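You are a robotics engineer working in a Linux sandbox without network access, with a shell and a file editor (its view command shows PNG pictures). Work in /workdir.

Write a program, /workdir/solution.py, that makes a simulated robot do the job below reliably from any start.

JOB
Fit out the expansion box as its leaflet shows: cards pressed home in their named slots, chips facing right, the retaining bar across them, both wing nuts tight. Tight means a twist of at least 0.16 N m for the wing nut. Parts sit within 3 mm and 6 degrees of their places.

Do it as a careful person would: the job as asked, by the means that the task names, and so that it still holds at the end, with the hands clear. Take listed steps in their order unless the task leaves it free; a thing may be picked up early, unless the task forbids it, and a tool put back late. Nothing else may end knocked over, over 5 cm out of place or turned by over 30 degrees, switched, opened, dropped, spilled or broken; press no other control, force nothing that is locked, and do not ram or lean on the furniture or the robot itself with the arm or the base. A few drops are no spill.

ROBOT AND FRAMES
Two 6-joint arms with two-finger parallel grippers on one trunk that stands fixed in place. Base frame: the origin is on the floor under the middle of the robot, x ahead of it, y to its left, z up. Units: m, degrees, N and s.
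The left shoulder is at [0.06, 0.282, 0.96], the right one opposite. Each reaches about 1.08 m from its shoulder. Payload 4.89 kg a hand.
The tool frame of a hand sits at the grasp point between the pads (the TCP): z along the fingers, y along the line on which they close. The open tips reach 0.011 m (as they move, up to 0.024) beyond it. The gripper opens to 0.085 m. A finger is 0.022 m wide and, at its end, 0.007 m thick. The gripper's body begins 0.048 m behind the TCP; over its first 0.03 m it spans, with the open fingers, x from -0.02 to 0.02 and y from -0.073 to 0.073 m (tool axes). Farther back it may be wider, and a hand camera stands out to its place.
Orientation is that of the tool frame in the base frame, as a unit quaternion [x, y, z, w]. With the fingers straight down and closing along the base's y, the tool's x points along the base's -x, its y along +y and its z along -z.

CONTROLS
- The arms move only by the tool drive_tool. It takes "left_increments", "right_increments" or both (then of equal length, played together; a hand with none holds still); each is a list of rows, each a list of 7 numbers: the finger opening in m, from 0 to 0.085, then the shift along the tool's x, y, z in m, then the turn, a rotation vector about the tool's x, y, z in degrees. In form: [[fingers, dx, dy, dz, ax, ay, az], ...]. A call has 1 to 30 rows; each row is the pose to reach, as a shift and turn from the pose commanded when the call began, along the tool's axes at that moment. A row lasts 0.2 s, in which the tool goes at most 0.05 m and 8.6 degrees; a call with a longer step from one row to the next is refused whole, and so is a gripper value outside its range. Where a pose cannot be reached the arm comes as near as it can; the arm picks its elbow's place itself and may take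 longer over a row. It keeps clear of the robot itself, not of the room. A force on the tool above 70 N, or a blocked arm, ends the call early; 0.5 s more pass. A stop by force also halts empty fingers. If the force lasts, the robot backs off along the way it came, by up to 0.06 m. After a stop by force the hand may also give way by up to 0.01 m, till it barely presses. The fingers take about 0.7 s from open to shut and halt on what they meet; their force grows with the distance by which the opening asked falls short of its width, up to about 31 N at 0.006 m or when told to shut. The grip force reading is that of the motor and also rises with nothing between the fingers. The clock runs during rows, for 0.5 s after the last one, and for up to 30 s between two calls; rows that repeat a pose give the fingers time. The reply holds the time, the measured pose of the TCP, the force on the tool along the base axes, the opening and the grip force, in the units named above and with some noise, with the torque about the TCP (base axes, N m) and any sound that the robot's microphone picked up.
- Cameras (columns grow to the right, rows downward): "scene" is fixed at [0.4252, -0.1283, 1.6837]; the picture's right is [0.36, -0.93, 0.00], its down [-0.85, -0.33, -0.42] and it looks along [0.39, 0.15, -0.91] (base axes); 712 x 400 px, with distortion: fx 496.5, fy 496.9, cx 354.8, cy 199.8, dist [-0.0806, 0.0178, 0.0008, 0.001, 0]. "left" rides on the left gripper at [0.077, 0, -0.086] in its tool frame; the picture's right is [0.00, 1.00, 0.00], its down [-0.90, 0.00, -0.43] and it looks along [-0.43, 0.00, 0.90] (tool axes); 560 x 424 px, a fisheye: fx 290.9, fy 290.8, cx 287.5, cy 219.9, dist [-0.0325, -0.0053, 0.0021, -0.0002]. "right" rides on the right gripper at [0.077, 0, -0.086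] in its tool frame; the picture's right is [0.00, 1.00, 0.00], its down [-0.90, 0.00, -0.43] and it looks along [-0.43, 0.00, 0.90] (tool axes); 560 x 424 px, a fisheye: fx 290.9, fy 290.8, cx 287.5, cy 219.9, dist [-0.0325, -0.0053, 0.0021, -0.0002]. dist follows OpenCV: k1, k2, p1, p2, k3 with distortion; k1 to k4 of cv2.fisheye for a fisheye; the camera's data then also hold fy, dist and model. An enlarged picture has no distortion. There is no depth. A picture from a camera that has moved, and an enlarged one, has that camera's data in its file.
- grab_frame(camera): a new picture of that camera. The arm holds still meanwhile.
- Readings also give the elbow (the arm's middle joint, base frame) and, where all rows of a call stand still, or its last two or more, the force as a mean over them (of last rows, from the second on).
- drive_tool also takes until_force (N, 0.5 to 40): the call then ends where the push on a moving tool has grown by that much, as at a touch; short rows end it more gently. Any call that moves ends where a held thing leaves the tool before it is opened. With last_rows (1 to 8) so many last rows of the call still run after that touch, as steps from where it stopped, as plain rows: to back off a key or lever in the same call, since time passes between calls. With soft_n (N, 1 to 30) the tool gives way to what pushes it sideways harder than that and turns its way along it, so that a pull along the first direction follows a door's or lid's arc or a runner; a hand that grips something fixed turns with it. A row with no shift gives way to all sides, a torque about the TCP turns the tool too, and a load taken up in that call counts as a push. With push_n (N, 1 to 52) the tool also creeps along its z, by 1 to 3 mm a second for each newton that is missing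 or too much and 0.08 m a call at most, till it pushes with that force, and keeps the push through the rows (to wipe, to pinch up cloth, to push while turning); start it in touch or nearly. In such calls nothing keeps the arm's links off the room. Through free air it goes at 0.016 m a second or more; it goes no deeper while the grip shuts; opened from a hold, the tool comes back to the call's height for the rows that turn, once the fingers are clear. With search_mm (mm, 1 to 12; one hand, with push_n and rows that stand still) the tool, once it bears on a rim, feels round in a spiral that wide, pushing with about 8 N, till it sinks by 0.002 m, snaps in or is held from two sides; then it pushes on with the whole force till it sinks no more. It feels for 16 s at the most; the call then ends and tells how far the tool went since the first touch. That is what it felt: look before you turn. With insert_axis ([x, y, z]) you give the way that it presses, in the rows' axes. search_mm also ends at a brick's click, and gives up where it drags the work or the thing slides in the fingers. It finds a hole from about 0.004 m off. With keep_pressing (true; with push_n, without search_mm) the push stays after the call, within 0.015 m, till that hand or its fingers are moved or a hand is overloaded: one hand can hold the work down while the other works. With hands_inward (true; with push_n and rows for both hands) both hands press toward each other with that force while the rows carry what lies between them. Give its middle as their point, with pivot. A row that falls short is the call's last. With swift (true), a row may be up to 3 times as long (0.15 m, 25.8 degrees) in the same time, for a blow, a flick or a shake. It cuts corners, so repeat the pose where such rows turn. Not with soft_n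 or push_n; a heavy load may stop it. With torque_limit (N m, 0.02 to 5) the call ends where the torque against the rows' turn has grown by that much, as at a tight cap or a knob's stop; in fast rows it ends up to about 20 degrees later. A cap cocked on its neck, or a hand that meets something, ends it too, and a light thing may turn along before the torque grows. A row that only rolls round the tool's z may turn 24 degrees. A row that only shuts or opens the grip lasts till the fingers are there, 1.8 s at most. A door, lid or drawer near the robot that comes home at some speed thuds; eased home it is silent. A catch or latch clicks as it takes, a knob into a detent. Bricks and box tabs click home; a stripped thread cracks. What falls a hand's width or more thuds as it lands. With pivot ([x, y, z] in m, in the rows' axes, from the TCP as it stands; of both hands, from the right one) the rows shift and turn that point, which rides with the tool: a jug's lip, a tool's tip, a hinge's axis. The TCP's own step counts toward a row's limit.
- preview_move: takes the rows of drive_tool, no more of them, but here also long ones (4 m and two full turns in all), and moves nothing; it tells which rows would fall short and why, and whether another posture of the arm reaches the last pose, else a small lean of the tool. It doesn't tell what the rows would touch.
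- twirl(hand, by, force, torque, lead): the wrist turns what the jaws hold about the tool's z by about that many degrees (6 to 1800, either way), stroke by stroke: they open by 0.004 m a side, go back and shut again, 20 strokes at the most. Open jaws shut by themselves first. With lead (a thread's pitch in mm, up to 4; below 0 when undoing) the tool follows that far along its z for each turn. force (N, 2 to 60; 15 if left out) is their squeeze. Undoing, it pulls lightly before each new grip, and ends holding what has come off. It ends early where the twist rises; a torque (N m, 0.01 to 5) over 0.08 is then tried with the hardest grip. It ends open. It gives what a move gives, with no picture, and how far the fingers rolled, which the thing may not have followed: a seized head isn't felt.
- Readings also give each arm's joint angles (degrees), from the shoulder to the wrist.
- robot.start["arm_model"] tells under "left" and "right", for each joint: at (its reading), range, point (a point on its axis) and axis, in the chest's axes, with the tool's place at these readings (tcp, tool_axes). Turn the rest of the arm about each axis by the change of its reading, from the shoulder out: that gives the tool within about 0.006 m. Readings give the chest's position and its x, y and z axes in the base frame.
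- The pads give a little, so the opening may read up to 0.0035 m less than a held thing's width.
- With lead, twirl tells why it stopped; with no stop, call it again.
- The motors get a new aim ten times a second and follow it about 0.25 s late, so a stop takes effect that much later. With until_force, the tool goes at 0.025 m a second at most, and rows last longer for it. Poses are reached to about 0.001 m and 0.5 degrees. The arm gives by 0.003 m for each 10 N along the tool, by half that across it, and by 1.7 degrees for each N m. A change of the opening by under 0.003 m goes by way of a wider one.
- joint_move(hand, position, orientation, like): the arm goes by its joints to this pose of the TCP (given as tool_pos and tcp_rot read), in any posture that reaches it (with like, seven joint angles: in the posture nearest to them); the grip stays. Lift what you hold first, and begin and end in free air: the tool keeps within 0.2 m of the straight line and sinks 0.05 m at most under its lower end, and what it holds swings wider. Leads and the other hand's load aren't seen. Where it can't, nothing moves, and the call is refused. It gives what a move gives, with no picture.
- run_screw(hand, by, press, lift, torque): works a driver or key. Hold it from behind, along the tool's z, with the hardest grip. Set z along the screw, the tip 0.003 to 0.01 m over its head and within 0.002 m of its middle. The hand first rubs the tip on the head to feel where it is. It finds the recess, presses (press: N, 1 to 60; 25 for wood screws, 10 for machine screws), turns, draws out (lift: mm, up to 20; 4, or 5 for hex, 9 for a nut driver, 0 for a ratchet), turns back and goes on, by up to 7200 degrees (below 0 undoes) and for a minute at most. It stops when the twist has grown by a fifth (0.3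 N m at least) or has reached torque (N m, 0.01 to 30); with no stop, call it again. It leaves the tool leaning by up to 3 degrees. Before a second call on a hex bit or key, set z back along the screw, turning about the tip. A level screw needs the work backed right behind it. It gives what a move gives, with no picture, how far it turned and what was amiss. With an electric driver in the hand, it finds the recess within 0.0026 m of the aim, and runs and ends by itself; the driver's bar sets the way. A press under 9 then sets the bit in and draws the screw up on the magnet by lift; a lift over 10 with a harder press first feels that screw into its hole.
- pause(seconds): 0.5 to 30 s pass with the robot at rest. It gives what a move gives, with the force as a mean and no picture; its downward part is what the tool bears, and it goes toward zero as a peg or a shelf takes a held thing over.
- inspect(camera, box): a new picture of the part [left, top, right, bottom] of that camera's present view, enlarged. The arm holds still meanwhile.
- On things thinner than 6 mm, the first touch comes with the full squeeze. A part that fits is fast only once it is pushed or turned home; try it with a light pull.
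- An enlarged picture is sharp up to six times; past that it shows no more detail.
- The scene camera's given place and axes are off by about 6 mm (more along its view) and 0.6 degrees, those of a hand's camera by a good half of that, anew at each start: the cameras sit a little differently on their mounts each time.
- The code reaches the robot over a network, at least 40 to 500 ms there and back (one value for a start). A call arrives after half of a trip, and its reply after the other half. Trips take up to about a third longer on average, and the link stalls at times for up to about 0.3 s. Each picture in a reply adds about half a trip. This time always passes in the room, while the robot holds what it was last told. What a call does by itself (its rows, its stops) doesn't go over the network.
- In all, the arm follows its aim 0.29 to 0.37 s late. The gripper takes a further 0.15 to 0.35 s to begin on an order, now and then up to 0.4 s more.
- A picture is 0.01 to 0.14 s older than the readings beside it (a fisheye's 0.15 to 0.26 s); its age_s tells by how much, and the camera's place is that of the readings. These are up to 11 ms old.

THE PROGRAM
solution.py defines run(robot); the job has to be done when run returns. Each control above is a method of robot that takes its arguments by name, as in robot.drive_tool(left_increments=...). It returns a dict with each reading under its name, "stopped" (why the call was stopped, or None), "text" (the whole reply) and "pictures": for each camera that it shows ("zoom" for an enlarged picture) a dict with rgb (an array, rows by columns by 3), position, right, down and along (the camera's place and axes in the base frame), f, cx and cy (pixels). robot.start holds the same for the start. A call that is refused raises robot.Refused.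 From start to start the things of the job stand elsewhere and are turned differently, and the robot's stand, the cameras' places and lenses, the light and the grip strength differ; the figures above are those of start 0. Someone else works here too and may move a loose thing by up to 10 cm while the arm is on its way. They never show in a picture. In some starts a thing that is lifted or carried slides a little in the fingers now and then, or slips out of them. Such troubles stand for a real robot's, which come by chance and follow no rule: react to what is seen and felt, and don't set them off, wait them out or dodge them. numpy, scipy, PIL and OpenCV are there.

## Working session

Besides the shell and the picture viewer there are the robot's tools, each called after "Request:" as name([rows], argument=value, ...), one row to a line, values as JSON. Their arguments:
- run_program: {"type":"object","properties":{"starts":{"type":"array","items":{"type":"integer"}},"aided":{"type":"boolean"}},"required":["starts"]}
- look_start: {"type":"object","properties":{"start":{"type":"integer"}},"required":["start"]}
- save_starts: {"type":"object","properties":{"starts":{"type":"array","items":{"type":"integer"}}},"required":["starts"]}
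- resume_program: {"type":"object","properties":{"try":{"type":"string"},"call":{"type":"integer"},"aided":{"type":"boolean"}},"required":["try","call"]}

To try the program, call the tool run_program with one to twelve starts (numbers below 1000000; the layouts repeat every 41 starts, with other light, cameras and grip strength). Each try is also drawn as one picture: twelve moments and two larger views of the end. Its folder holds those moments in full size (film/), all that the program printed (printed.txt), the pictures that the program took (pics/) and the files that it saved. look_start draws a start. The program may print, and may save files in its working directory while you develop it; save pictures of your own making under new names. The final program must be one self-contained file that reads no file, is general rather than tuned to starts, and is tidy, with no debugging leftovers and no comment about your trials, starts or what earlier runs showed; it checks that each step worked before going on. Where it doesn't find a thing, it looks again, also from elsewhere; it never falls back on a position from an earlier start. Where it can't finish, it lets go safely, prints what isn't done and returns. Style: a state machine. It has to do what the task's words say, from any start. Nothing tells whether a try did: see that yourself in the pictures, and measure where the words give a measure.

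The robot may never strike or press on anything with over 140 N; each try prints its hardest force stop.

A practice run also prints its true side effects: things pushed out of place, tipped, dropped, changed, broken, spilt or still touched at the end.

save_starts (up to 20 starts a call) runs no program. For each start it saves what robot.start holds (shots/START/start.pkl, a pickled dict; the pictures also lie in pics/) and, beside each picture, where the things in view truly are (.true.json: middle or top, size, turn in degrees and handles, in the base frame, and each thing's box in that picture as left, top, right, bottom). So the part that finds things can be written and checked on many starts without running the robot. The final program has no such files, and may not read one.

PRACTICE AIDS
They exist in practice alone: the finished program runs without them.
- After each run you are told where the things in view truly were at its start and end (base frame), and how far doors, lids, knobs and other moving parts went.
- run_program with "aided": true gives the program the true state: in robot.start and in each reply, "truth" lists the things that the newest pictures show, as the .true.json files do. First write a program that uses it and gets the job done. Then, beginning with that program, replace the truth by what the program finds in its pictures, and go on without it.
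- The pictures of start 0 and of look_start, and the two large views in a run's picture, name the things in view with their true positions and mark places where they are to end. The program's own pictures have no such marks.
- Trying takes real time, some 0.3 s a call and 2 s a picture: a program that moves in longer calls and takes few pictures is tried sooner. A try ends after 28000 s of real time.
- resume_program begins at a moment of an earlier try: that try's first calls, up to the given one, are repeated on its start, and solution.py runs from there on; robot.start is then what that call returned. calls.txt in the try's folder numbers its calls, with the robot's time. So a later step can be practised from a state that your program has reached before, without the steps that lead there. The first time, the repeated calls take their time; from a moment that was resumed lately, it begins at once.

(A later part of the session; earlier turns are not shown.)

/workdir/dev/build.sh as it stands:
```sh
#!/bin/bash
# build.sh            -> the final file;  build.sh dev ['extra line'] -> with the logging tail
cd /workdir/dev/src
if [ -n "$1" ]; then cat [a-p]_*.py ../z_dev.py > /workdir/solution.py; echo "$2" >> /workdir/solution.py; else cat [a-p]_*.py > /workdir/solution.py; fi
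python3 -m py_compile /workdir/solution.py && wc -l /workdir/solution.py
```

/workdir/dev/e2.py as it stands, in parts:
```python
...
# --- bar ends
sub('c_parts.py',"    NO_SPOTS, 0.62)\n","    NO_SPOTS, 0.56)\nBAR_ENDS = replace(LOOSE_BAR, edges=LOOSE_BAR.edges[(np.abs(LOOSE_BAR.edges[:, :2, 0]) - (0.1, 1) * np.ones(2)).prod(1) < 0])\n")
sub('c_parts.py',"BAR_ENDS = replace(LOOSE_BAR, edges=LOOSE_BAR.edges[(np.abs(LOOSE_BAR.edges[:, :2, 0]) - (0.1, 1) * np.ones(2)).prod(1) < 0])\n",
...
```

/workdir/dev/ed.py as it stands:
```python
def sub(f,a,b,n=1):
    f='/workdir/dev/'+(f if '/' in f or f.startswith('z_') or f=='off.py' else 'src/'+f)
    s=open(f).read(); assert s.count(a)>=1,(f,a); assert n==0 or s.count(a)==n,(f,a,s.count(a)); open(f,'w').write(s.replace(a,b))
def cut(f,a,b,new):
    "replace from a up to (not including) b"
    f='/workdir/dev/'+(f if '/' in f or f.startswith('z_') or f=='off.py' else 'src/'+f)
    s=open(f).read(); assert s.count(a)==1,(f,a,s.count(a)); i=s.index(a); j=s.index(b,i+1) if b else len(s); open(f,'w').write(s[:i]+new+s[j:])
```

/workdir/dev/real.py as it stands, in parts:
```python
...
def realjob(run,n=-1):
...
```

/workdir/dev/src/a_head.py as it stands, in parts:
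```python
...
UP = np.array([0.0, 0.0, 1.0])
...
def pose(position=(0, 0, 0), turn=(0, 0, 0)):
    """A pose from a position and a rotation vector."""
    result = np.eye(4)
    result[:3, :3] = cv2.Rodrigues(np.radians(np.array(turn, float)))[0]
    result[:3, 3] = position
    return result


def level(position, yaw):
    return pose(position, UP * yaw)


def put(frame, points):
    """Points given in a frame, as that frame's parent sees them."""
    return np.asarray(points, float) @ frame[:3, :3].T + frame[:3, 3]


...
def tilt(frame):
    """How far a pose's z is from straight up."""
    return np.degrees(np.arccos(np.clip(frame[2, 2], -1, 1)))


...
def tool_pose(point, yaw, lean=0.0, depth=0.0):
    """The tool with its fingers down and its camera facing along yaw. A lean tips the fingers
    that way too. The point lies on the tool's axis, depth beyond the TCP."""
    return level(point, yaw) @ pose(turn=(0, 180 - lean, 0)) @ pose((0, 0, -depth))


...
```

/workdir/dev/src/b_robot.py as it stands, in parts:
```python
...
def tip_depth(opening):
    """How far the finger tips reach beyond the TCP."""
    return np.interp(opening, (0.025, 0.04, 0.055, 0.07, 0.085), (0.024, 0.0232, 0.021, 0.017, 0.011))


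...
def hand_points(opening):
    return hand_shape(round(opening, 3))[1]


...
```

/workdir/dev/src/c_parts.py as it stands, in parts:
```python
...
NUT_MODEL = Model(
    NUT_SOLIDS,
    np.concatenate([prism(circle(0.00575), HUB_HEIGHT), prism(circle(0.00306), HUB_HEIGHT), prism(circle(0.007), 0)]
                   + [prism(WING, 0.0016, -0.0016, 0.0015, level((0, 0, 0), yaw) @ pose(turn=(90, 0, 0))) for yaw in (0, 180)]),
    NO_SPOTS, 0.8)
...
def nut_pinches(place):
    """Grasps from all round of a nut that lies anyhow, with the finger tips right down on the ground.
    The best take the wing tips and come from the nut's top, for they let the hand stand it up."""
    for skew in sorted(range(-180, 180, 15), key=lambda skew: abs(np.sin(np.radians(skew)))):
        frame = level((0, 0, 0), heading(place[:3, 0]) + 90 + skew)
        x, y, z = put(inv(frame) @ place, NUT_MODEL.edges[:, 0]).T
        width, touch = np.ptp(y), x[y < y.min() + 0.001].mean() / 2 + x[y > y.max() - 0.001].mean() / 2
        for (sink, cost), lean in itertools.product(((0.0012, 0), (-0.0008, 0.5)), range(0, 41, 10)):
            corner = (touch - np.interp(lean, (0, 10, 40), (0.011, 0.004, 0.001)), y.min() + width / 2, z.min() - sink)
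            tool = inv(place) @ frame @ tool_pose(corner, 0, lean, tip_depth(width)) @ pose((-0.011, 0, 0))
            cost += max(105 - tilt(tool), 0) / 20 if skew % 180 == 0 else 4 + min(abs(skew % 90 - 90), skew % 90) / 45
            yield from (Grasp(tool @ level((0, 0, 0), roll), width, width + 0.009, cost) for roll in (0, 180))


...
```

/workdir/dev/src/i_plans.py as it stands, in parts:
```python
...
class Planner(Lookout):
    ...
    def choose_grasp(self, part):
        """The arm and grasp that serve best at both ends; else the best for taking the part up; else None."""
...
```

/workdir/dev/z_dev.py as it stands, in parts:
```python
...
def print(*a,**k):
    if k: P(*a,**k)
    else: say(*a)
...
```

```bash
cd /workdir/dev; cat src/j_job.py; cat z_dev.py
```

```text
# -------------------------------------------------------------------------------------- the job

TIGHT = 0.24            # N m, measured at rest; the job asks for 0.16
WING_PLAY = 28.0        # how far the wings lag behind the fingers that push them
NUDGES = [(0, 0), (0, 0), (0, 1), (0, -1), (1, 0), (-1, 0)]    # ways to shift the aim after so many misses
IN_PLACE = 0.0028
TRIES = 12


class Job(Planner):
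    """The state machine. Each state is a method that returns the next one, or None at the end."""

    def __init__(self, robot):
        super().__init__(robot)
        self.first_views = [View(arm, arm.lens) for arm in self.arms]
        self.part = self.parts[0]
        self.tries = 0

    def run(self):
        state = self.find_box
        while state:
            try:
                state = state()
            except Trouble as trouble:
                print(trouble)
                state = self.recover

    def find_box(self):
        sightings = sorted((option for view in self.first_views for option in hunt_box(view)[:1]),
                           key=lambda option: option[0])
        points = [place[:3, 3] for _, place in sightings] + [0.75 * direction(yaw) for yaw in (0, 40, -40)]
        self.arm = self.nearest_arm(points[0])
        self.park(self.arm.partner)
        for point in points:
            self.box = self.box_near(np.r_[point[:2], TABLE_HEIGHT + RIM])
            if self.box is not None:
                return self.survey
        raise Trouble("the box is not to be found")

    def survey(self):
        self.park(self.arm.partner)
        views = self.leaflet_views(self.arm, 0.55 - 0.04 * (self.tries % 3))
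        self.fence_off(views)
        for arm in (self.arm, self.arm.partner):
            if norm(self.box[:3, 3] - arm.shoulder) < 1.0:
                self.calibrate(arm)
        self.fence_off(views)
        return self.take_stock

    def take_stock(self):
        """Finds all parts before any is moved, so that the hands know what is in their way."""
        for part in self.parts:
            if part.origin is None or part.lost is not None:
                self.find(part)
        return self.find_part

    def find(self, part):
        part.pose = self.search(part)
        if part.pose is None:
            part.lost = self.search_points(part)[0] if part.lost is None else part.lost
            return
        part.lost = None
        if part.origin is None:
            part.origin = part.pose
            if len(part.shape.stand) and abs(part.pose[2, 3] - self.table - part.shape.rest) < 0.003:
                self.stands.append((part.pose, part.shape.stand))

    def doubt(self, reason):
        """The part is to be looked for anew, and so are the loose parts close to it."""
        point = put(self.part.pose, self.part.shape.middle)
        for other in self.parts:
            if not other.seated and other.pose is not None and norm(put(other.pose, other.shape.middle) - point) < 0.05:
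                other.lost = put(other.pose, other.shape.middle)
        self.part.pose = None
        return Trouble(f"the {self.part.name} {reason}")

    def next_part(self):
        self.part.seated, self.part.done, self.tries = True, True, 0
        print(f"the {self.part.name} is in place")
        self.part = next((part for part in self.parts if not part.done), None)
        return self.find_part if self.part else self.finish

    def find_part(self):
        part = self.part
        if part.pose is None:
            self.find(part)
        if part.pose is None:
            self.tries += 2
            raise Trouble(f"the {part.name} is not to be found")
        return self.next_part if part.shape is not NUT and self.offset() <= IN_PLACE else self.pick

    def take(self, arm, grasp, place):
        """From a little way off, slides the fingers round a part that has this pose, and grips it."""
        part, tool, start = self.part, place @ grasp.tool, arm.aim
        part.failed.append(grasp)
        arm.settle(backed(tool, APPROACH - 0.01), UP * tip_depth(grasp.opening))
        arrived = arm.feel((APPROACH - 0.01) * tool[:3, 2])
        if not arrived and put(inv(tool), arm.tool[:3, 3])[2] > -0.003:
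            arm.move(backed(arm.tool, 0.001), rest=1)
            arrived = True
        if arrived:
            arm.grip(0)
        leeway = grasp.width - 0.005 if part.shape is NUT and not grasp.firm else 0.003 if grasp.width > 0.007 else 0.005
        if not arrived or abs(arm.width - grasp.width) > leeway:
            arm.grip(grasp.opening)
            arm.move(backed(arm.aim, APPROACH), start, step=0.015)
            return False
        arm.load, arm.grasp, arm.held, arm.slipped = part, part.failed.pop(), inv(grasp.tool), False
        return True

    def pick(self):
        part, choice = self.part, self.choose_grasp(self.part)
        if choice is None:
            self.tries += 2
            raise self.doubt("lies where no hand can grasp it")
        arm, grasp = choice
        self.travel(self.calibrate(arm), backed(part.pose @ grasp.tool, APPROACH), grasp.opening)
        seen = self.measure(arm, part, part.pose, sliding(part.pose, 0.0035, 6 if part.shape is NUT else 2))
        if seen is None:
            raise self.doubt("is not where it was")
        if not self.take(arm, grasp, seen):
            raise self.doubt("was not gripped")
        part.pose = seen
        if part.shape is CARD and grasp.firm and self.offset() < 0.015 and part.misses % 3:
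            return self.press_card
        if part.shape is NUT and grasp.firm and self.offset() < 0.015:
            return self.try_thread
        arm.shift(UP * 0.024, step=0.008, rest=0)
        arm.shift(UP * (part.shape.lift - 0.024), step=0.025, rest=0)
        return self.carry

    def put_down(self):
        """Puts a nut on the table to take it anew, for this hand cannot set it on as it holds it."""
        arm, nut = self.arm, self.part
        self.tries += 1
        if self.tries > TRIES:
            return self.give_up
        arm.come_to_rest()
        seen = self.measure(arm, nut, arm.tool @ arm.held, (0.008, 0.004, 0.008, 12, 12, 12))
        if seen is not None:
            arm.held = inv(arm.tool) @ seen
        self.travel(arm, shifted(self.choose_spot(arm) @ inv(arm.held), UP * 0.02))
        arm.feel(-UP * 0.024, force=2.5, step=0.002)
        nut.go_missing(self.let_go(arm))
        return self.find_part

    def hand_over(self):
        """The other hand takes the part, for this one cannot set it in as it holds it."""
        giver, taker, part = self.arm, self.arm.partner, self.part
        self.tries += 1
        if self.tries > TRIES:
            return self.give_up
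        self.park(taker)
        place, grasp = self.choose_meeting(giver)
        self.travel(giver, place @ inv(giver.held))
        self.travel(taker, backed(place @ grasp.tool, 2 * APPROACH), grasp.opening)
        if self.measure_held(giver, [taker.view(put(place, part.shape.points))] if taker.calibrated else []) > 0.005:
            return self.hand_over
        if not self.take(taker, grasp, giver.tool @ giver.held):
            raise Trouble(f"the {taker.name} hand did not get hold of the {part.name}")
        giver.load, self.arm = None, taker
        giver.grip(giver.grasp.opening)
        giver.move(backed(giver.aim, 2 * APPROACH), step=0.015, rest=0)
        self.park(giver)
        return self.carry

    def carry(self):
        """Brings the part to just over its place, measuring both the box and the part as it is held."""
        arm, part = self.arm, self.part
        ease, seat = self.best_seat(arm, part, arm.hold(), self.obstacles())
        if ease == -np.inf:
            return self.put_down if part.shape is NUT else self.hand_over
        self.park(arm.partner)
        nudge = np.multiply(NUDGES[part.misses % len(NUDGES)], 0.0009)
        seat = pose((*nudge, 0)) @ inv(self.box) @ seat
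        over = shifted(self.box @ seat @ inv(arm.held), UP * (part.shape.entry + 0.02))
        self.travel(arm, self.raised(arm, over, arm.width, arm.cargo()))
        if not self.measure_box(arm):
            raise Trouble("the box has moved")
        for _ in range(4):
            steady = self.measure_held(arm) < 0.0012
            tool = shifted(self.box @ seat @ inv(arm.held), UP * (part.shape.entry + 0.005))
            nose = put(arm.held, UP * part.shape.solids[:, 0, 2].min())
            near = norm(put(tool, nose) - put(arm.tool, nose)) < 0.003
            if not near:
                arm.move(shifted(tool, UP * (arm.aim[2, 3] - tool[2, 3])), tool, step=0.015, rest=1)
            arm.settle(tool, nose)
            if near and steady:
                break
        return {CARD: self.press_card, BAR: self.lower_bar, NUT: self.start_nut}[part.shape]

    def height_left(self):
        """How far the held part still is above its place."""
        return (self.arm.tool @ self.arm.held - self.box @ self.part.seat)[2, 3]

    def missed(self, reason):
        self.part.misses += 1
        return Trouble(f"the {self.part.name} {reason}")

    def let_go(self, arm, extra=0.008):
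        arm.load, place = None, arm.tool @ arm.held
        arm.grip(arm.width + extra)
        arm.shift(UP * 0.04, step=0.015)
        return place

    def press_card(self):
        arm, card = self.arm, self.part
        arm.heard = ""
        arm.feel(UP * (0.013 - self.height_left()), force=10)
        if self.height_left() > 0.03:
            raise self.missed("missed its guides")
        for force in (12, 12 + 4 * min(card.misses, 3)):
            arm.shift(-UP * (self.height_left() + 0.012), step=0.003, rest=1, until_force=force)
            if arm.heard:
                break
        card.pose = self.let_go(arm)
        return self.check_seat

    def lower_bar(self):
        arm, bar = self.arm, self.part
        arm.feel(UP * (0.001 - self.height_left()), step=0.003)
        arm.shift(UP * 0.001, rest=1)
        self.measure_held(arm)
        ends = put(arm.tool @ arm.held, [(x, 0, 0) for x in POST_X])[:, 2] - self.table - BAR_HOME
        if ends.max() > BAR.entry - 0.004:
            raise self.missed("missed a stud")
        bar.pose = self.let_go(arm)
        return self.check_seat

    def offset(self):
        """How far any corner of the part, as last seen, is from where it belongs."""
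        part = self.part
        points = corners(part.shape.solids[:2])
        return min(norm(put(part.pose, points) - put(self.box @ part.seat @ level((0, 0, 0), yaw), points), axis=1).max()
                   for yaw in part.shape.turns)

    def check_seat(self):
        seen = self.seen_in_box(self.arm, self.part, 0.008)
        if seen is None:
            self.part.go_missing(self.part.pose)
        else:
            self.part.pose = seen
        if seen is None or self.offset() > IN_PLACE:
            raise self.missed("does not sit in its place")
        return self.next_part

    def start_nut(self):
        """Sets the nut on its stud and turns it onto the thread."""
        arm = self.arm
        arm.shift(-UP * 0.012, step=0.002, rest=0, until_force=2.5)
        arm.shift(-UP * 0.0012, rest=1)
        axis = (arm.tool @ arm.held)[:3, 3]
        arm.move(*(turned(arm.aim, axis, UP * yaw) for yaw in np.linspace(0, NUT.sweep[-1], 13)[1:]))
        return self.try_thread

    def try_thread(self):
        """Makes sure with a light pull that the nut has taken its thread, and only then lets go."""
        arm, nut = self.arm, self.part
        arm.shift(UP * 0.004, step=0.002, rest=3)
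        if arm.force[2] > -1.5:
            raise self.missed("did not take its thread")
        arm.shift(-UP * 0.003, rest=1)
        nut.pose = self.let_go(arm)
        nut.seated = True
        return self.run_nut_down

    def run_nut_down(self):
        """Pushes the wings round, half a turn at a stroke, until the nut bears and then is tight."""
        nut = self.part
        point = put(self.box, nut.seat[:3, 3]) + UP * 0.003
        options = [option for arm in self.arms for option in self.spinners(arm, point)]
        if not options:
            raise Trouble(f"no hand reaches the {nut.name}")
        arm = self.calibrate(max(options, key=lambda option: option[0])[1])
        self.look_at(arm, point, 0.18)
        self.measure_box(arm)
        point = put(self.box, nut.seat[:3, 3]) + UP * 0.003
        seen = self.measure(arm, nut, level(point, heading(nut.pose[:3, 0])), (0.0015, 0.0015, 0.005, 0, 0, 90))
        if seen is None or norm((seen[:3, 3] - point)[:2]) > 0.003:
            nut.go_missing(nut.pose)
            raise Trouble(f"the {nut.name} is not on its stud")
        nut.pose = seen
        middle = max(self.spinners(arm, point), key=lambda option: option[0])[2]
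        wings = heading(middle[:3, 0]) - heading(seen[:3, 0])
        roll = (wings + STROKE) % 180 - STROKE
        target = middle @ level((0, 0, 0), roll)
        self.travel(arm, shifted(target, UP * 0.03), AROUND)
        arm.settle(shifted(target, UP * 0.03), UP * tip_depth(STRADDLE))
        if not arm.feel(-UP * 0.03):
            raise Trouble(f"the fingers met the {nut.name}")
        for _ in range(20):
            arm.grip(STRADDLE)
            if arm.width > STRADDLE + 0.004:
                raise Trouble(f"the fingers are askew on the {nut.name}")
            tight = arm.roll(STROKE - roll, torque_limit=0.12) and self.tighten(arm)
            arm.grip(AROUND)
            if tight:
                arm.shift(UP * 0.04)
                return self.next_part
            reached = turn_of(inv(middle) @ arm.aim)[2]
            roll = (reached - WING_PLAY + STROKE + 2) % 180 - STROKE - 2
            arm.roll(roll - reached, middle @ level((0, 0, 0), roll))
        raise Trouble(f"the {nut.name} does not come tight")

    def twist(self, arm):
        """The twist that the fingers put on the nut, once it has come to rest."""
        readings = []
        for seconds in (1.5, 0.5, 0.5, 0.5, 0.5):
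            arm.wait(seconds)
            readings.append(-arm.moment @ arm.tool[:3, 2])
            if np.mean(readings) < TIGHT - 0.04:
                break
        return np.mean(readings)

    def tighten(self, arm):
        """Turns on in small steps while the nut bears. Returns whether it is tight."""
        for attempt in range(12):
            twist = self.twist(arm)
            if twist >= TIGHT:
                print(f"the {self.part.name} is tight at {twist:.2f} N m")
                return True
            step = np.clip((TIGHT - twist) * 80, 4, 12)
            if twist < 0.05 and attempt > 2 or arm.posture(arm.aim).roll + step > ROLL_RANGE:
                break
            arm.drive([arm.aim @ level((0, 0, 0), step * share) for share in (0.25, 0.5, 0.75, 1)])
        return False

    def recover(self):
        self.tries += 1
        for arm in self.arms:
            arm.wait()
            if arm.load and arm.has_lost_hold():
                arm.load.go_missing(arm.tool @ arm.held)
                arm.load = None
                arm.grip(0.02)
        if self.tries > TRIES or self.part is None:
            return self.give_up if self.tries < TRIES + 6 else None
        if self.box is None:
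            return self.find_box
        if not any(arm.calibrated for arm in self.arms):
            return self.survey
        if self.arm.load:
            return self.carry
        if self.part.seated:
            return self.run_nut_down
        return self.take_stock

    def give_up(self):
        """Puts down what is still in a hand, as near as can be to where it came from."""
        for arm in self.arms:
            if arm.load:
                self.park(arm.partner)
                back = arm.load.origin @ inv(arm.held)
                if not arm.grasp.firm:
                    back[:3, :3] = arm.aim[:3, :3]
                self.travel(arm, self.within_reach(arm, self.raised(arm, back, arm.width, arm.cargo()), LEAST_SLACK, 0.012))
                arm.feel(-UP * (put(arm.aim, arm.cargo())[:, 2].min() - self.table + 0.005))
                self.let_go(arm)
        return self.finish

    def finish(self):
        for arm in self.arms:
            self.park(arm)


def run(robot):
    job = Job(robot)
    job.run()
    left = [part.name for part in job.parts if not part.done]
    print("not done: " + ", ".join(left) if left else "the expansion box is fitted out")


# ================= dev: logging only
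import pickle, traceback, time, sys, zlib
np.set_printoptions(precision=1, suppress=True, linewidth=200, floatmode='fixed')
CUR=[None]; LOG=[]; FITS=[]; TR={'now':[]}; CLOCK=[0,0]; JOB=[None]; VERBOSE=False; STOP=None; SKIP=()
DEV=open('dev.txt','w')
def say(*a): print(f'{CLOCK[0]:.0f}s c{CLOCK[1]}',*a,file=DEV,flush=True)
P=print
def print(*a,**k):
    if k: P(*a,**k)
    else: say(*a)
class Spy:
    def __init__(s,r): s.r=r; s.start=r.start; s.Refused=r.Refused; s.take(r.start)
    def take(s,rep):
        CLOCK[0]=rep.get('time_s',CLOCK[0])
        if rep.get('truth') is not None: TR['now']=rep['truth']
        if rep.get('stopped') and 'as much as was asked' not in rep['stopped'] and 'amount asked' not in rep['stopped']: say('stopped:',rep['stopped'])
        for l in rep['text'].splitlines():
            if 'short by' in l or 'out of reach' in l: say(l,rep['left_joint angles'],rep['right_joint angles'])
            if l.startswith('heard') and l.strip() not in('heard: snap','heard: pop'): say(l)
    def __getattr__(s,n):
        def f(**k):
            CLOCK[1]+=1; rep=getattr(s.r,n)(**k); s.take(rep); return rep
        return f
def chain():
    return [f.name for f in traceback.extract_stack() if f.name not in('<module>','run','_vinit','chain','_locate','<listcomp>','<genexpr>')][-6:]
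_vi=View.__init__
def _vinit(self,arm,picture):
    _vi(self,arm,picture); j=JOB[0]; self.n=len(LOG); self.truth=TR['now']
    LOG.append(dict(tag=chain(),part=j and j.part and j.part.name,hand=arm.name,pic=dict(picture),tool=arm.tool,width=arm.width,truth=TR['now'],clock=list(CLOCK),
        held=arm.held if arm.load else None,hands=self.hands,mount=arm.mount,balance=arm.balance,box=j and j.box,backdrop=j and j.backdrop))
View.__init__=_vinit
def who(model):
    if model is BOX: return 'expansion box',None
    for p in JOB[0].parts:
        if p.model is model: return ('wing nut' if p.shape is NUT else p.name),p.shape
    p=CUR[0]
    if p.shape.loose is model or model is BAR_ON_EDGE: return ('wing nut' if p.shape is NUT else p.name),p.shape
    return '?',None
def versus(name,shape,place,truth):
    ts=[t for t in truth if t['name']==name]
    if not ts: return ''
    c=put(place,{None:(0,-.0085,.06),CARD:(0,0,-.043),BAR:(0,0,-.004),NUT:(0,0,.0083)}[shape])
    t=min(ts,key=lambda t:norm(c-t['centre'])); dy=(heading(place[:3,0])-t['yaw']+90)%180-90
    return f"err {(c-t['centre'])*1000} yaw {dy:.1f} tilt {np.degrees(np.arccos(np.clip(place[2,2],-1,1))):.1f}/{t['tilt']}", norm(c-t['centre'])>.002 or abs(dy)>(4 if shape is NUT else 1.6) and t['tilt']<10
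_loc=locate
def _locate(views,model,guess,spread,blockers=()):
    place,share=_loc(views,model,guess,spread,blockers); name,shape=who(model); ch=chain()
    FITS.append(dict(views=[v.n for v in views],name=name,guess=guess,spread=spread,blockers=blockers,place=place,share=share,tag=ch,tools=[v.tool for v in views],mount=views[0].arm.mount))
    FITS[-1]['loose']=bool(shape and model is shape.loose)
    if 'calibrate_camera' in ch or 'rated' in ch: return place,share
    v=versus(name,shape,place,views[-1].truth); d=inv(guess)@place
    if VERBOSE or share<model.trust+.04*(len(views)==1) or v and v[1] and 'side_views' not in ch or norm(d[:3,3])>.004 and 'measure_held' in ch:
        say(f'fit{len(FITS)-1} v{views[-1].n}','/'.join(ch[-3:]),views[0].arm.name,name,f'share {share:.2f}','moved',d[:3,3]*1000,turn_of(d),v and v[0])
    return place,share
locate=_locate
_ll=locate_loose
def locate_loose(clues,shape,point,blockers,table):
    t0=time.time(); share,place=_ll(clues,shape,point,blockers,table); name=who(shape.loose)[0]; v=versus(name,shape,place,clues[-1].view.truth)
    FITS.append(dict(FITS[-1],place=place,share=share,guess=pose(point)))
    say(f'LOOSE fit{len(FITS)-1} v{clues[0].view.n}-{clues[-1].view.n}',name,f'share {share:.2f} at',point*1000,v and v[0],f'{time.time()-t0:.0f}s')
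    return share,place
def desc(g): return f'{"firm" if g.firm else "makeshift"} w{g.width*1000:.0f} at {put(g.tool,UP*tip_depth(g.width))*1000} lean {180-tilt(g.tool):.0f} cost {g.cost:.2f}'
NOTURN=False; DROP=None; NDROP=1
class DJob(Job):
    def run_nut_down(self):
        return self.next_part if NOTURN else Job.run_nut_down(self)
    def choose_grasp(self,part):
        CUR[0]=part; t0=time.time(); r=Job.choose_grasp(self,part)
        if r is None: say('NO GRASP',part.name,part.pose.round(5).tolist()); self.tries+=7*GALLERY; return r
        arm,g=r
        if not g.firm or part.misses or tilt(part.pose)>4 or tilt(g.tool)<155 or time.time()-t0>8: say('grasp',part.name,arm.name,desc(g),f'world lean {180-tilt(part.pose@g.tool):.0f} {time.time()-t0:.0f}s')
        return arm,g
    def choose_meeting(self,giver):
        t0=time.time(); place,g=Job.choose_meeting(self,giver); say('meeting',place[:3,3]*1000,f'tilt {tilt(place):.0f}',desc(g),f'gap {hand_gap(giver.hold(),g)*1000:.0f} {time.time()-t0:.0f}s'); return place,g
    def choose_spot(self,arm):
        t0=time.time(); P_=Job.choose_spot(self,arm); say('spot',P_[:3,3]*1000,f'tilt {tilt(P_):.0f} lean {180-tilt(P_@inv(arm.held)):.0f} {time.time()-t0:.0f}s'); return P_
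    def take(self,arm,grasp,place):
        ok=Job.take(self,arm,grasp,place)
        if not ok or not grasp.firm: say('take',ok,f'width {arm.width*1000:.1f}/{grasp.width*1000:.1f}',arm.force)
        return ok
    def carry(self):
        arm,part=self.arm,self.part
        if DROP and DROP(part) and getattr(part,'dropped',0)<NDROP and (NDROP==1 or arm.grasp.firm):
            part.dropped=getattr(part,'dropped',0)+1; self.tries=0; rng=np.random.default_rng(int(abs(self.box[0,3]*1e6)+len(LOG)))
            seat=self.best_seat(arm,part,arm.hold(),self.obstacles())[1]; seat=self.box@part.seat if seat is None else seat
            goal=self.raised(arm,seat@inv(arm.held),arm.width,arm.cargo()); rows=[]
            old=arm.drive; arm.drive=lambda tools,**k: rows.extend(tools)
            self.travel(arm,goal); del arm.drive
            k=int(rng.uniform(0,1)*len(rows)); arm.drive(rows[:k+1]); arm.opening=arm.width+.006; arm.drive([arm.aim]); part.go_missing(arm.tool@arm.held); arm.load=None
            raise Trouble('DROPPED on purpose')
        return Job.carry(self)
    def search(self,part):
        CUR[0]=part; place=Job.search(self,part)
        if place is None: say('NOT FOUND',part.name,[t for t in TR['now'] if t['name'] in part.name][:1]); self.tries+=4*GALLERY
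        return place
    def give_up(self):
        if not GALLERY or self.part is None or any(a.load for a in self.arms): return Job.give_up(self)
        say('SKIPPED',self.part.name); self.part.done=True; self.part.lost=None; self.tries=0; self.part=next((p for p in self.parts if not p.done),None)
        return self.find_part if self.part else self.finish
GALLERY=False; CAP=2200
def run(robot):
    job=DJob(Spy(robot)); JOB[0]=job; state=job.find_box; t0=time.time(); n=0
    for p in job.parts:
        if p.name in SKIP: p.done=True
    job.part=next(p for p in job.parts if not p.done)
    try:
        while state:
            if VERBOSE or state.__name__ not in('find_part','pick','carry','press_card','lower_bar','check_seat','next_part','start_nut','try_thread','run_nut_down','recover','take_stock'): say(state.__name__,job.part and job.part.name,job.arm.name)
            CUR[0]=job.part
            if STOP and STOP(job,state) or CLOCK[0]>CAP: break
            try: state=state()
            except Trouble as t: say('TROUBLE',state.__name__,t); n+=1; state=job.recover
    except Exception as e: traceback.print_exc(file=DEV); DEV.flush(); P('CRASH',repr(e))
    finally:
        P(n,'troubles; left:',[p.name for p in job.parts if not p.done],CLOCK,len(LOG),'views',f'{time.time()-t0:.0f}s real')
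        pickle.dump((LOG,FITS),open('log.pkl','wb'))
```

```bash
cd /workdir/dev; cat t13.py t26.py off.py real.py; ls ../runs | tail -30
```

```text
"planner on random lying poses"
from real import *
j,L=realjob(sys.argv[1]); kind=sys.argv[2]; N=int(sys.argv[3]); rng=np.random.default_rng(1)
def desc(g): return f'{"firm" if g.firm else "make"} w{g.width*1000:.0f} at {(put(g.tool,UP*tip_depth(g.width))*1000).round()} lean {180-tilt(g.tool):.0f}'
k={'card':2,'bar':5,'edge':5,'nut':6,'up':6}[kind]
for p in j.parts[:k]: p.seated=True
p=j.parts[k]; j.part=p; low=j.obstacles(but=p); n=0
while n<N:
    R={'card':pose(turn=(0,rng.choice([87,-87]),0)),'bar':np.eye(4),'edge':pose(turn=(90,0,0)),'nut':pose(turn=(122,0,0)) if n%3==2 else pose(turn=(90,0,0))@level((0,0,0),17),'up':np.eye(4)}[kind]
    P=level(put(j.wall,(rng.uniform(-.4,.4),rng.uniform(-.38,-.08),0)),rng.uniform(0,360))@R; pts=put(P,NUT_MODEL.edges[:,0] if kind=='nut' else shell(p.shape.solids)); P[2,3]+=j.table-pts[:,2].min(); pts=put(P,shell(p.shape.solids))
    d=np.sqrt(((pts[:,None,:2]-low[::3,:2])**2).sum(2).min())
    if d<.004 or d>.06 or distance(put(inv(j.backdrop[0][0]),pts),j.backdrop[0][1],1)<.002 or put(inv(j.backdrop[0][0]),pts)[:,1].max()>0 or distance(put(inv(j.box),pts),[block(.11,.06,1)],1)<0: continue
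    n+=1; p.pose=P; t0=time.time()
    for a in j.arms: a.load=None
    r=j.choose_grasp(p)
    if r is None: print(f'd {d:.3f}',P[:2,3],'NO GRASP'); continue
    arm,g=r
    s=f'd {d:.3f} {P[:2,3].round(2)} {arm.name[0]} {desc(g)} wl {180-tilt(P@g.tool):.0f} {time.time()-t0:.0f}s'
    for step in range(3):
        arm.load,arm.grasp,arm.held=p,g,inv(g.tool); arm.partner.load=None
        if j.best_seat(arm,p,g,j.obstacles())[0]>-np.inf: break
        t0=time.time()
        if p.shape is NUT:
            try: P=j.choose_spot(arm)
            except Trouble: s+=' NO SPOT'; break
            s+=f' -> spot {P[:2,3].round(2)} tilt {tilt(P):.0f} lean {180-tilt(P@g.tool):.0f} {time.time()-t0:.0f}s'; arm.load=None
            p.pose=P if tilt(P)>45 else level((*P[:2,3],j.table),heading(P[:3,0])); r=j.choose_grasp(p)
            if r is None: s+=' NO GRASP'; break
            arm,g=r; s+=f' {arm.name[0]} {desc(g)}'; continue
        try: place,g2=j.choose_meeting(arm)
        except Trouble: s+=' NO MEETING'; break
        s+=f' -> {desc(g2)} gap {hand_gap(g,g2)*1000:.0f} at {(put(place,p.shape.middle)-j.box[:3,3]).round(2)} {time.time()-t0:.0f}s'; g=g2; arm=arm.partner
    print(s,flush=True)
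"NO GRASP cases of a run: what blocks"
from real import *
import re,collections
def cases(run):
    seen=[]
    for l in open(f'/workdir/runs/{run}/dev.txt'):
        m=re.search(r'NO GRASP ([a-z ]*) (\[\[.*)',l)
        if m:
            P=np.array(eval(m[2]))
            if all(norm(P[:3,3]-Q[:3,3])>.01 or n!=m[1] for n,Q in seen): seen.append((m[1],P))
    return seen
def desc(g): return f'{"firm" if g.firm else "mk"} w{g.width*1000:.0f} at {(put(g.tool,UP*tip_depth(g.width))*1000).round()} lean {180-tilt(g.tool):.0f}'
if __name__=='__main__':
  for run in sys.argv[1:]:
    for name,P in cases(run):
        j,L=realjob(run); k=[p.name for p in j.parts].index(name)
        for p in j.parts[:k]: p.seated=True
        p=j.parts[k]; p.pose=P; t0=time.time(); r=j.choose_grasp(p)
        print(run,name,'in box frame',(put(inv(j.box),put(P,p.shape.middle))*1000).round(),f'yaw {heading((inv(j.box)@P)[:3,0]):.0f} tilt {tilt(P):.0f}',r and (r[0].name,desc(r[1]),round(180-tilt(P@r[1].tool))),f'{time.time()-t0:.0f}s',flush=True)
"offline harness: load the sources, make Views out of logs"
import glob,os,pickle,types,time,sys
SRC=sorted(os.path.basename(p) for p in glob.glob('/workdir/dev/src/[a-p]_*.py'))
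for n in SRC: exec(compile(open('/workdir/dev/src/'+n).read(),n,'exec'))
from PIL import Image, ImageDraw
from geo import stack
np.set_printoptions(precision=4,suppress=True,linewidth=170)
class FArm:
    def __init__(s,name): s.name=name
def load(run):
    return pickle.load(open((glob.glob(f'/workdir/runs/{run}/log.pkl')+glob.glob(f'/workdir/runs/{run}_*/log.pkl'))[0],'rb'))
def mk(e):
    a=FArm(e['hand']); a.tool=e['tool']; a.width=e['width']; a.mount=e['mount']; a.balance=e['balance']; a.partner=a; v=View(a,e['pic']); v.e=e; v.hands=e.get('hands',v.hands); return v
def tr(e,name): return [t for t in e['truth'] if t['name']==name]
def tbox(L,e=None):
    for x in ([e] if e else [])+L:
        t=tr(x,'expansion box')
        if t: return level((*t[0]['centre'][:2],.74),t[0]['yaw'])@pose((0,.0085,0))
def tpose(t,shape):
    c=np.array(t['centre'],float); return level(c+UP*{CARD:.043,BAR:.004,NUT:-.0083}[shape],t['yaw'])
def draw(v,pts=(),scale=1,label='',col='magenta',im=None):
    if im is None:
        im=Image.fromarray(np.clip(v.image,0,255).astype(np.uint8)); im=im.resize((int(im.width*scale),int(im.height*scale)),Image.LANCZOS)
    d=ImageDraw.Draw(im)
    if len(pts):
        for u in (v.pixels(pts)+.5)*scale: d.rectangle([u[0]-.6,u[1]-.6,u[0]+.4,u[1]+.4],fill=col)
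    d.text((3,3),label,fill='cyan'); return im
def sheet(ims,cols=3,name='a'):
    w=max(i.width for i in ims); h=max(i.height for i in ims); S=Image.new('RGB',(w*min(cols,len(ims)),h*((len(ims)+cols-1)//cols)))
    for k,i in enumerate(ims): S.paste(i,(k%cols*w,k//cols*h))
    S.save(f'/workdir/view/{name}.png')
def model_of(name,loose=False):
    if loose: return LOOSE_BAR if 'bar' in name else LOOSE_NUT if 'nut' in name else LOOSE_CARD
    return BOX if 'box' in name else BAR_MODEL if 'bar' in name else NUT_MODEL if 'nut' in name else card_model(COLOURS[name.split()[0]])
def fakejob(L,n):
    "a Job with the state of view n, roughly"
    import lay
    j=Job(types.SimpleNamespace(start=lay.start(0))); e=L[n]; j.box=e['box']; j.backdrop=e['backdrop']; return j
from off import *
def realjob(run,n=-1):
    "a Job rebuilt from a log: box, fence; parts from the truth"
    L,F=load(run); import lay
    j=Job(types.SimpleNamespace(start=lay.start(0))); e=L[n]; j.box=e['box']
    lv=[x for x in L if 'leaflet_views' in x['tag']][:3]; last={x['hand']:x for x in L}
    vs=[mk(dict(x,mount=last[x['hand']]['mount'])) for x in lv]; j.fence_off([vs[1],vs[0],vs[2]])
    for a in j.arms: a.calibrated=True
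    T=lay.layout(int(run.split('start')[1])%41); j.T=T
    nuts=list(T['wing nut'])
    for p in j.parts:
        t=nuts.pop() if p.shape is NUT else T[p.name][0]
        p.pose=p.origin=tpose(t,p.shape)
        if len(p.shape.stand): j.stands.append((p.pose,p.shape.stand))
    return j,L
032_start5
032_start9
033_start11
033_start3
033_start5
033_start6
034_start0
034_start13
034_start17
034_start2
034_start7
034_start8
035_start1
035_start10
035_start11
035_start14
035_start16
035_start24
035_start27
035_start28
035_start31
035_start35
035_start37
035_start6
036_start0
036_start13
036_start17
036_start2
036_start7
036_start8
```

```bash
cd /workdir/dev; cat > t27.py <<'EOF'
from real import *
j,L=realjob('036_start0'); p=j.parts[6]
for R in (pose(turn=(122,0,0)),pose(turn=(90,0,0))@level((0,0,0),17),pose(turn=(180,0,0))):
    P=level(put(j.box,(-.2,-.1,0)),30)@R; P[2,3]+=j.table-put(P,NUT_MODEL.edges[:,0])[:,2].min(); p.pose=P
    arm,g=j.choose_grasp(p); print('grasp lean',180-tilt(P@g.tool),'tilt of tool in nut',tilt(g.tool),g.width,put(g.tool,UP*tip_depth(g.width)))
    held=inv(g.tool); outline=np.vstack([NUT_MODEL.edges[:,0],put(inv(held),hand_points(g.opening))])
    for lean in range(0,65,4):
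        o=[]
        for roll in (0,180):
            st=tool_pose((0,0,0),0,lean)@level((0,0,0),roll)@held; h=put(st,outline)[:,2]
            o.append((round(tilt(st)),round((h[:len(NUT_MODEL.edges)].min()-h.min())*1000,1)))
        print(lean,o)
EOF
python3 t27.py
```

```text
grasp lean 10.000000000000028 tilt of tool in nut 68.00000000000001 0.03299999999999992 [ 0.     -0.0061  0.0083]
0 [(112, np.float64(0.0)), (112, np.float64(0.0))]
4 [(108, np.float64(0.3)), (116, np.float64(0.2))]
8 [(104, np.float64(1.2)), (120, np.float64(0.5))]
12 [(100, np.float64(2.0)), (124, np.float64(0.6))]
16 [(96, np.float64(2.5)), (128, np.float64(0.7))]
20 [(92, np.float64(2.7)), (132, np.float64(0.8))]
24 [(88, np.float64(2.8)), (136, np.float64(0.8))]
28 [(84, np.float64(3.0)), (140, np.float64(0.9))]
32 [(80, np.float64(3.1)), (144, np.float64(1.0))]
36 [(76, np.float64(3.2)), (148, np.float64(1.0))]
40 [(72, np.float64(3.3)), (152, np.float64(1.1))]
44 [(68, np.float64(3.4)), (156, np.float64(1.2))]
48 [(64, np.float64(3.4)), (160, np.float64(1.2))]
52 [(60, np.float64(9.0)), (164, np.float64(1.3))]
56 [(56, np.float64(18.6)), (168, np.float64(1.3))]
60 [(52, np.float64(28.2)), (172, np.float64(1.3))]
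64 [(48, np.float64(37.5)), (176, np.float64(1.3))]
grasp lean 10.000000000000028 tilt of tool in nut 100.0 0.032493646401893006 [-0.0018 -0.006   0.0057]
0 [(80, np.float64(0.0)), (80, np.float64(0.0))]
4 [(76, np.float64(0.0)), (84, np.float64(0.0))]
8 [(72, np.float64(0.0)), (88, np.float64(0.1))]
12 [(68, np.float64(0.0)), (92, np.float64(1.2))]
16 [(64, np.float64(0.0)), (96, np.float64(1.5))]
20 [(60, np.float64(0.0)), (100, np.float64(1.6))]
24 [(56, np.float64(0.2)), (104, np.float64(1.7))]
28 [(52, np.float64(0.6)), (108, np.float64(1.7))]
32 [(48, np.float64(1.1)), (112, np.float64(1.7))]
36 [(44, np.float64(1.5)), (116, np.float64(1.7))]
40 [(40, np.float64(1.9)), (120, np.float64(1.6))]
44 [(36, np.float64(2.3)), (124, np.float64(1.6))]
48 [(32, np.float64(2.6)), (128, np.float64(1.5))]
52 [(28, np.float64(8.5)), (132, np.float64(1.4))]
56 [(24, np.float64(18.4)), (136, np.float64(1.3))]
60 [(20, np.float64(28.2)), (140, np.float64(1.2))]
64 [(16, np.float64(38.0)), (144, np.float64(1.1))]
grasp lean 40.0 tilt of tool in nut 40.00000000000001 0.03299999999999992 [0.     0.0074 0.011 ]
0 [(140, np.float64(0.0)), (140, np.float64(0.0))]
4 [(144, np.float64(0.0)), (136, np.float64(0.0))]
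8 [(148, np.float64(0.0)), (132, np.float64(1.3))]
12 [(152, np.float64(0.0)), (128, np.float64(2.6))]
16 [(156, np.float64(0.0)), (124, np.float64(3.9))]
20 [(160, np.float64(0.0)), (120, np.float64(5.2))]
24 [(164, np.float64(0.0)), (116, np.float64(6.3))]
28 [(168, np.float64(0.0)), (112, np.float64(7.0))]
32 [(172, np.float64(0.3)), (108, np.float64(7.6))]
36 [(176, np.float64(0.5)), (104, np.float64(8.1))]
40 [(180, np.float64(0.7)), (100, np.float64(8.7))]
44 [(176, np.float64(0.7)), (96, np.float64(8.9))]
48 [(172, np.float64(0.7)), (92, np.float64(8.7))]
52 [(168, np.float64(6.2)), (88, np.float64(8.4))]
56 [(164, np.float64(15.7)), (84, np.float64(8.2))]
60 [(160, np.float64(25.2)), (80, np.float64(7.8))]
64 [(156, np.float64(34.6)), (76, np.float64(7.5))]
```

```bash
cd /workdir/dev; python3 - <<'EOF'
from ed import *
sub('c_parts','max(105 - tilt(tool), 0) / 20','max(112 - tilt(tool), 0) / 15')
EOF
python3 t13.py 036_start0 nut 9; ./build.sh dev "NOTURN=True; GALLERY=True; TRIES=9; NDROP=2; CAP=1300; DROP=lambda p: True; SKIP=['retaining bar','left wing nut','right wing nut']"
```

```text
d 0.031 [ 0.62 -0.01] l make w32 at [-2. -6.  6.] lean 80 wl 10 0s -> spot [0.76 0.33] tilt 32 lean 48 1s l firm w33 at [0. 0. 2.] lean 0
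d 0.059 [ 0.77 -0.35] r make w32 at [-1. -4.  5.] lean 70 wl 20 0s -> spot [0.77 0.34] tilt 30 lean 40 0s l firm w33 at [0. 0. 2.] lean 0
d 0.040 [ 0.85 -0.07] r make w25 at [-11.  -7.   7.] lean 117 wl 10 2s -> spot [0.77 0.33] tilt 132 lean 40 0s l make w32 at [ 2. -8. 10.] lean 95 -> spot [0.77 0.32] tilt 36 lean 64 1s l firm w33 at [0. 0. 2.] lean 0
d 0.035 [0.8412 0.0212] NO GRASP
d 0.041 [ 0.8516 -0.1167] NO GRASP
d 0.047 [ 0.67 -0.21] r make w33 at [ 0. -2.  5.] lean 82 wl 40 0s -> spot [0.78 0.34] tilt 42 lean 40 0s l firm w33 at [0. 0. 2.] lean 0
d 0.045 [0.62 0.21] l make w32 at [-2. -6.  6.] lean 80 wl 10 0s -> spot [0.76 0.33] tilt 32 lean 48 1s l firm w33 at [0. 0. 2.] lean 0
d 0.027 [ 0.7  -0.24] r make w32 at [-2. -6.  6.] lean 80 wl 10 0s -> spot [0.77 0.34] tilt 40 lean 40 0s l firm w33 at [0. 0. 2.] lean 0
d 0.043 [ 0.857  -0.0815] NO GRASP
2224 /workdir/solution.pyTraceback (most recent call last):
  File "<stdin>", line 2, in <module>
  File "/workdir/dev/ed.py", line 3, in sub
    s=open(f).read(); assert s.count(a)>=1,(f,a); assert n==0 or s.count(a)==n,(f,a,s.count(a)); open(f,'w').write(s.replace(a,b))
      ~~~~^^^
FileNotFoundError: [Errno 2] No such file or directory: '/workdir/dev/src/c_parts'
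```

```bash
cd /workdir/dev; python3 - <<'EOF'
from ed import *
sub('c_parts.py','max(105 - tilt(tool), 0) / 20','max(112 - tilt(tool), 0) / 15')
EOF
python3 t13.py 036_start0 nut 9; ./build.sh dev "NOTURN=True; GALLERY=True; TRIES=9; NDROP=2; CAP=1300; DROP=lambda p: True; SKIP=['retaining bar','left wing nut','right wing nut']"
```

```text
d 0.031 [ 0.62 -0.01] l make w32 at [-1. -4.  5.] lean 70 wl 20 0s -> spot [0.76 0.33] tilt 34 lean 36 1s l firm w33 at [0. 0. 2.] lean 0
d 0.059 [ 0.77 -0.35] r make w32 at [-1. -4.  5.] lean 70 wl 20 0s -> spot [0.77 0.34] tilt 30 lean 40 0s l firm w33 at [0. 0. 2.] lean 0
d 0.040 [ 0.85 -0.07] r make w25 at [-11.  -7.   7.] lean 117 wl 10 2s -> spot [0.77 0.33] tilt 132 lean 40 0s l make w32 at [ 2. -8. 10.] lean 95 -> spot [0.77 0.32] tilt 36 lean 64 1s l firm w33 at [0. 0. 2.] lean 0
d 0.035 [0.8412 0.0212] NO GRASP
d 0.041 [ 0.8516 -0.1167] NO GRASP
d 0.047 [ 0.67 -0.21] r make w33 at [ 0. -2.  5.] lean 82 wl 40 0s -> spot [0.78 0.34] tilt 42 lean 40 0s l firm w33 at [0. 0. 2.] lean 0
d 0.045 [0.62 0.21] l make w32 at [-1. -4.  5.] lean 70 wl 20 0s -> spot [0.76 0.33] tilt 34 lean 36 1s l firm w33 at [0. 0. 2.] lean 0
d 0.027 [ 0.7  -0.24] r make w32 at [-1. -4.  5.] lean 70 wl 20 0s -> spot [0.77 0.34] tilt 30 lean 40 0s l firm w33 at [0. 0. 2.] lean 0
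d 0.043 [ 0.857  -0.0815] NO GRASP
2224 /workdir/solution.py
```

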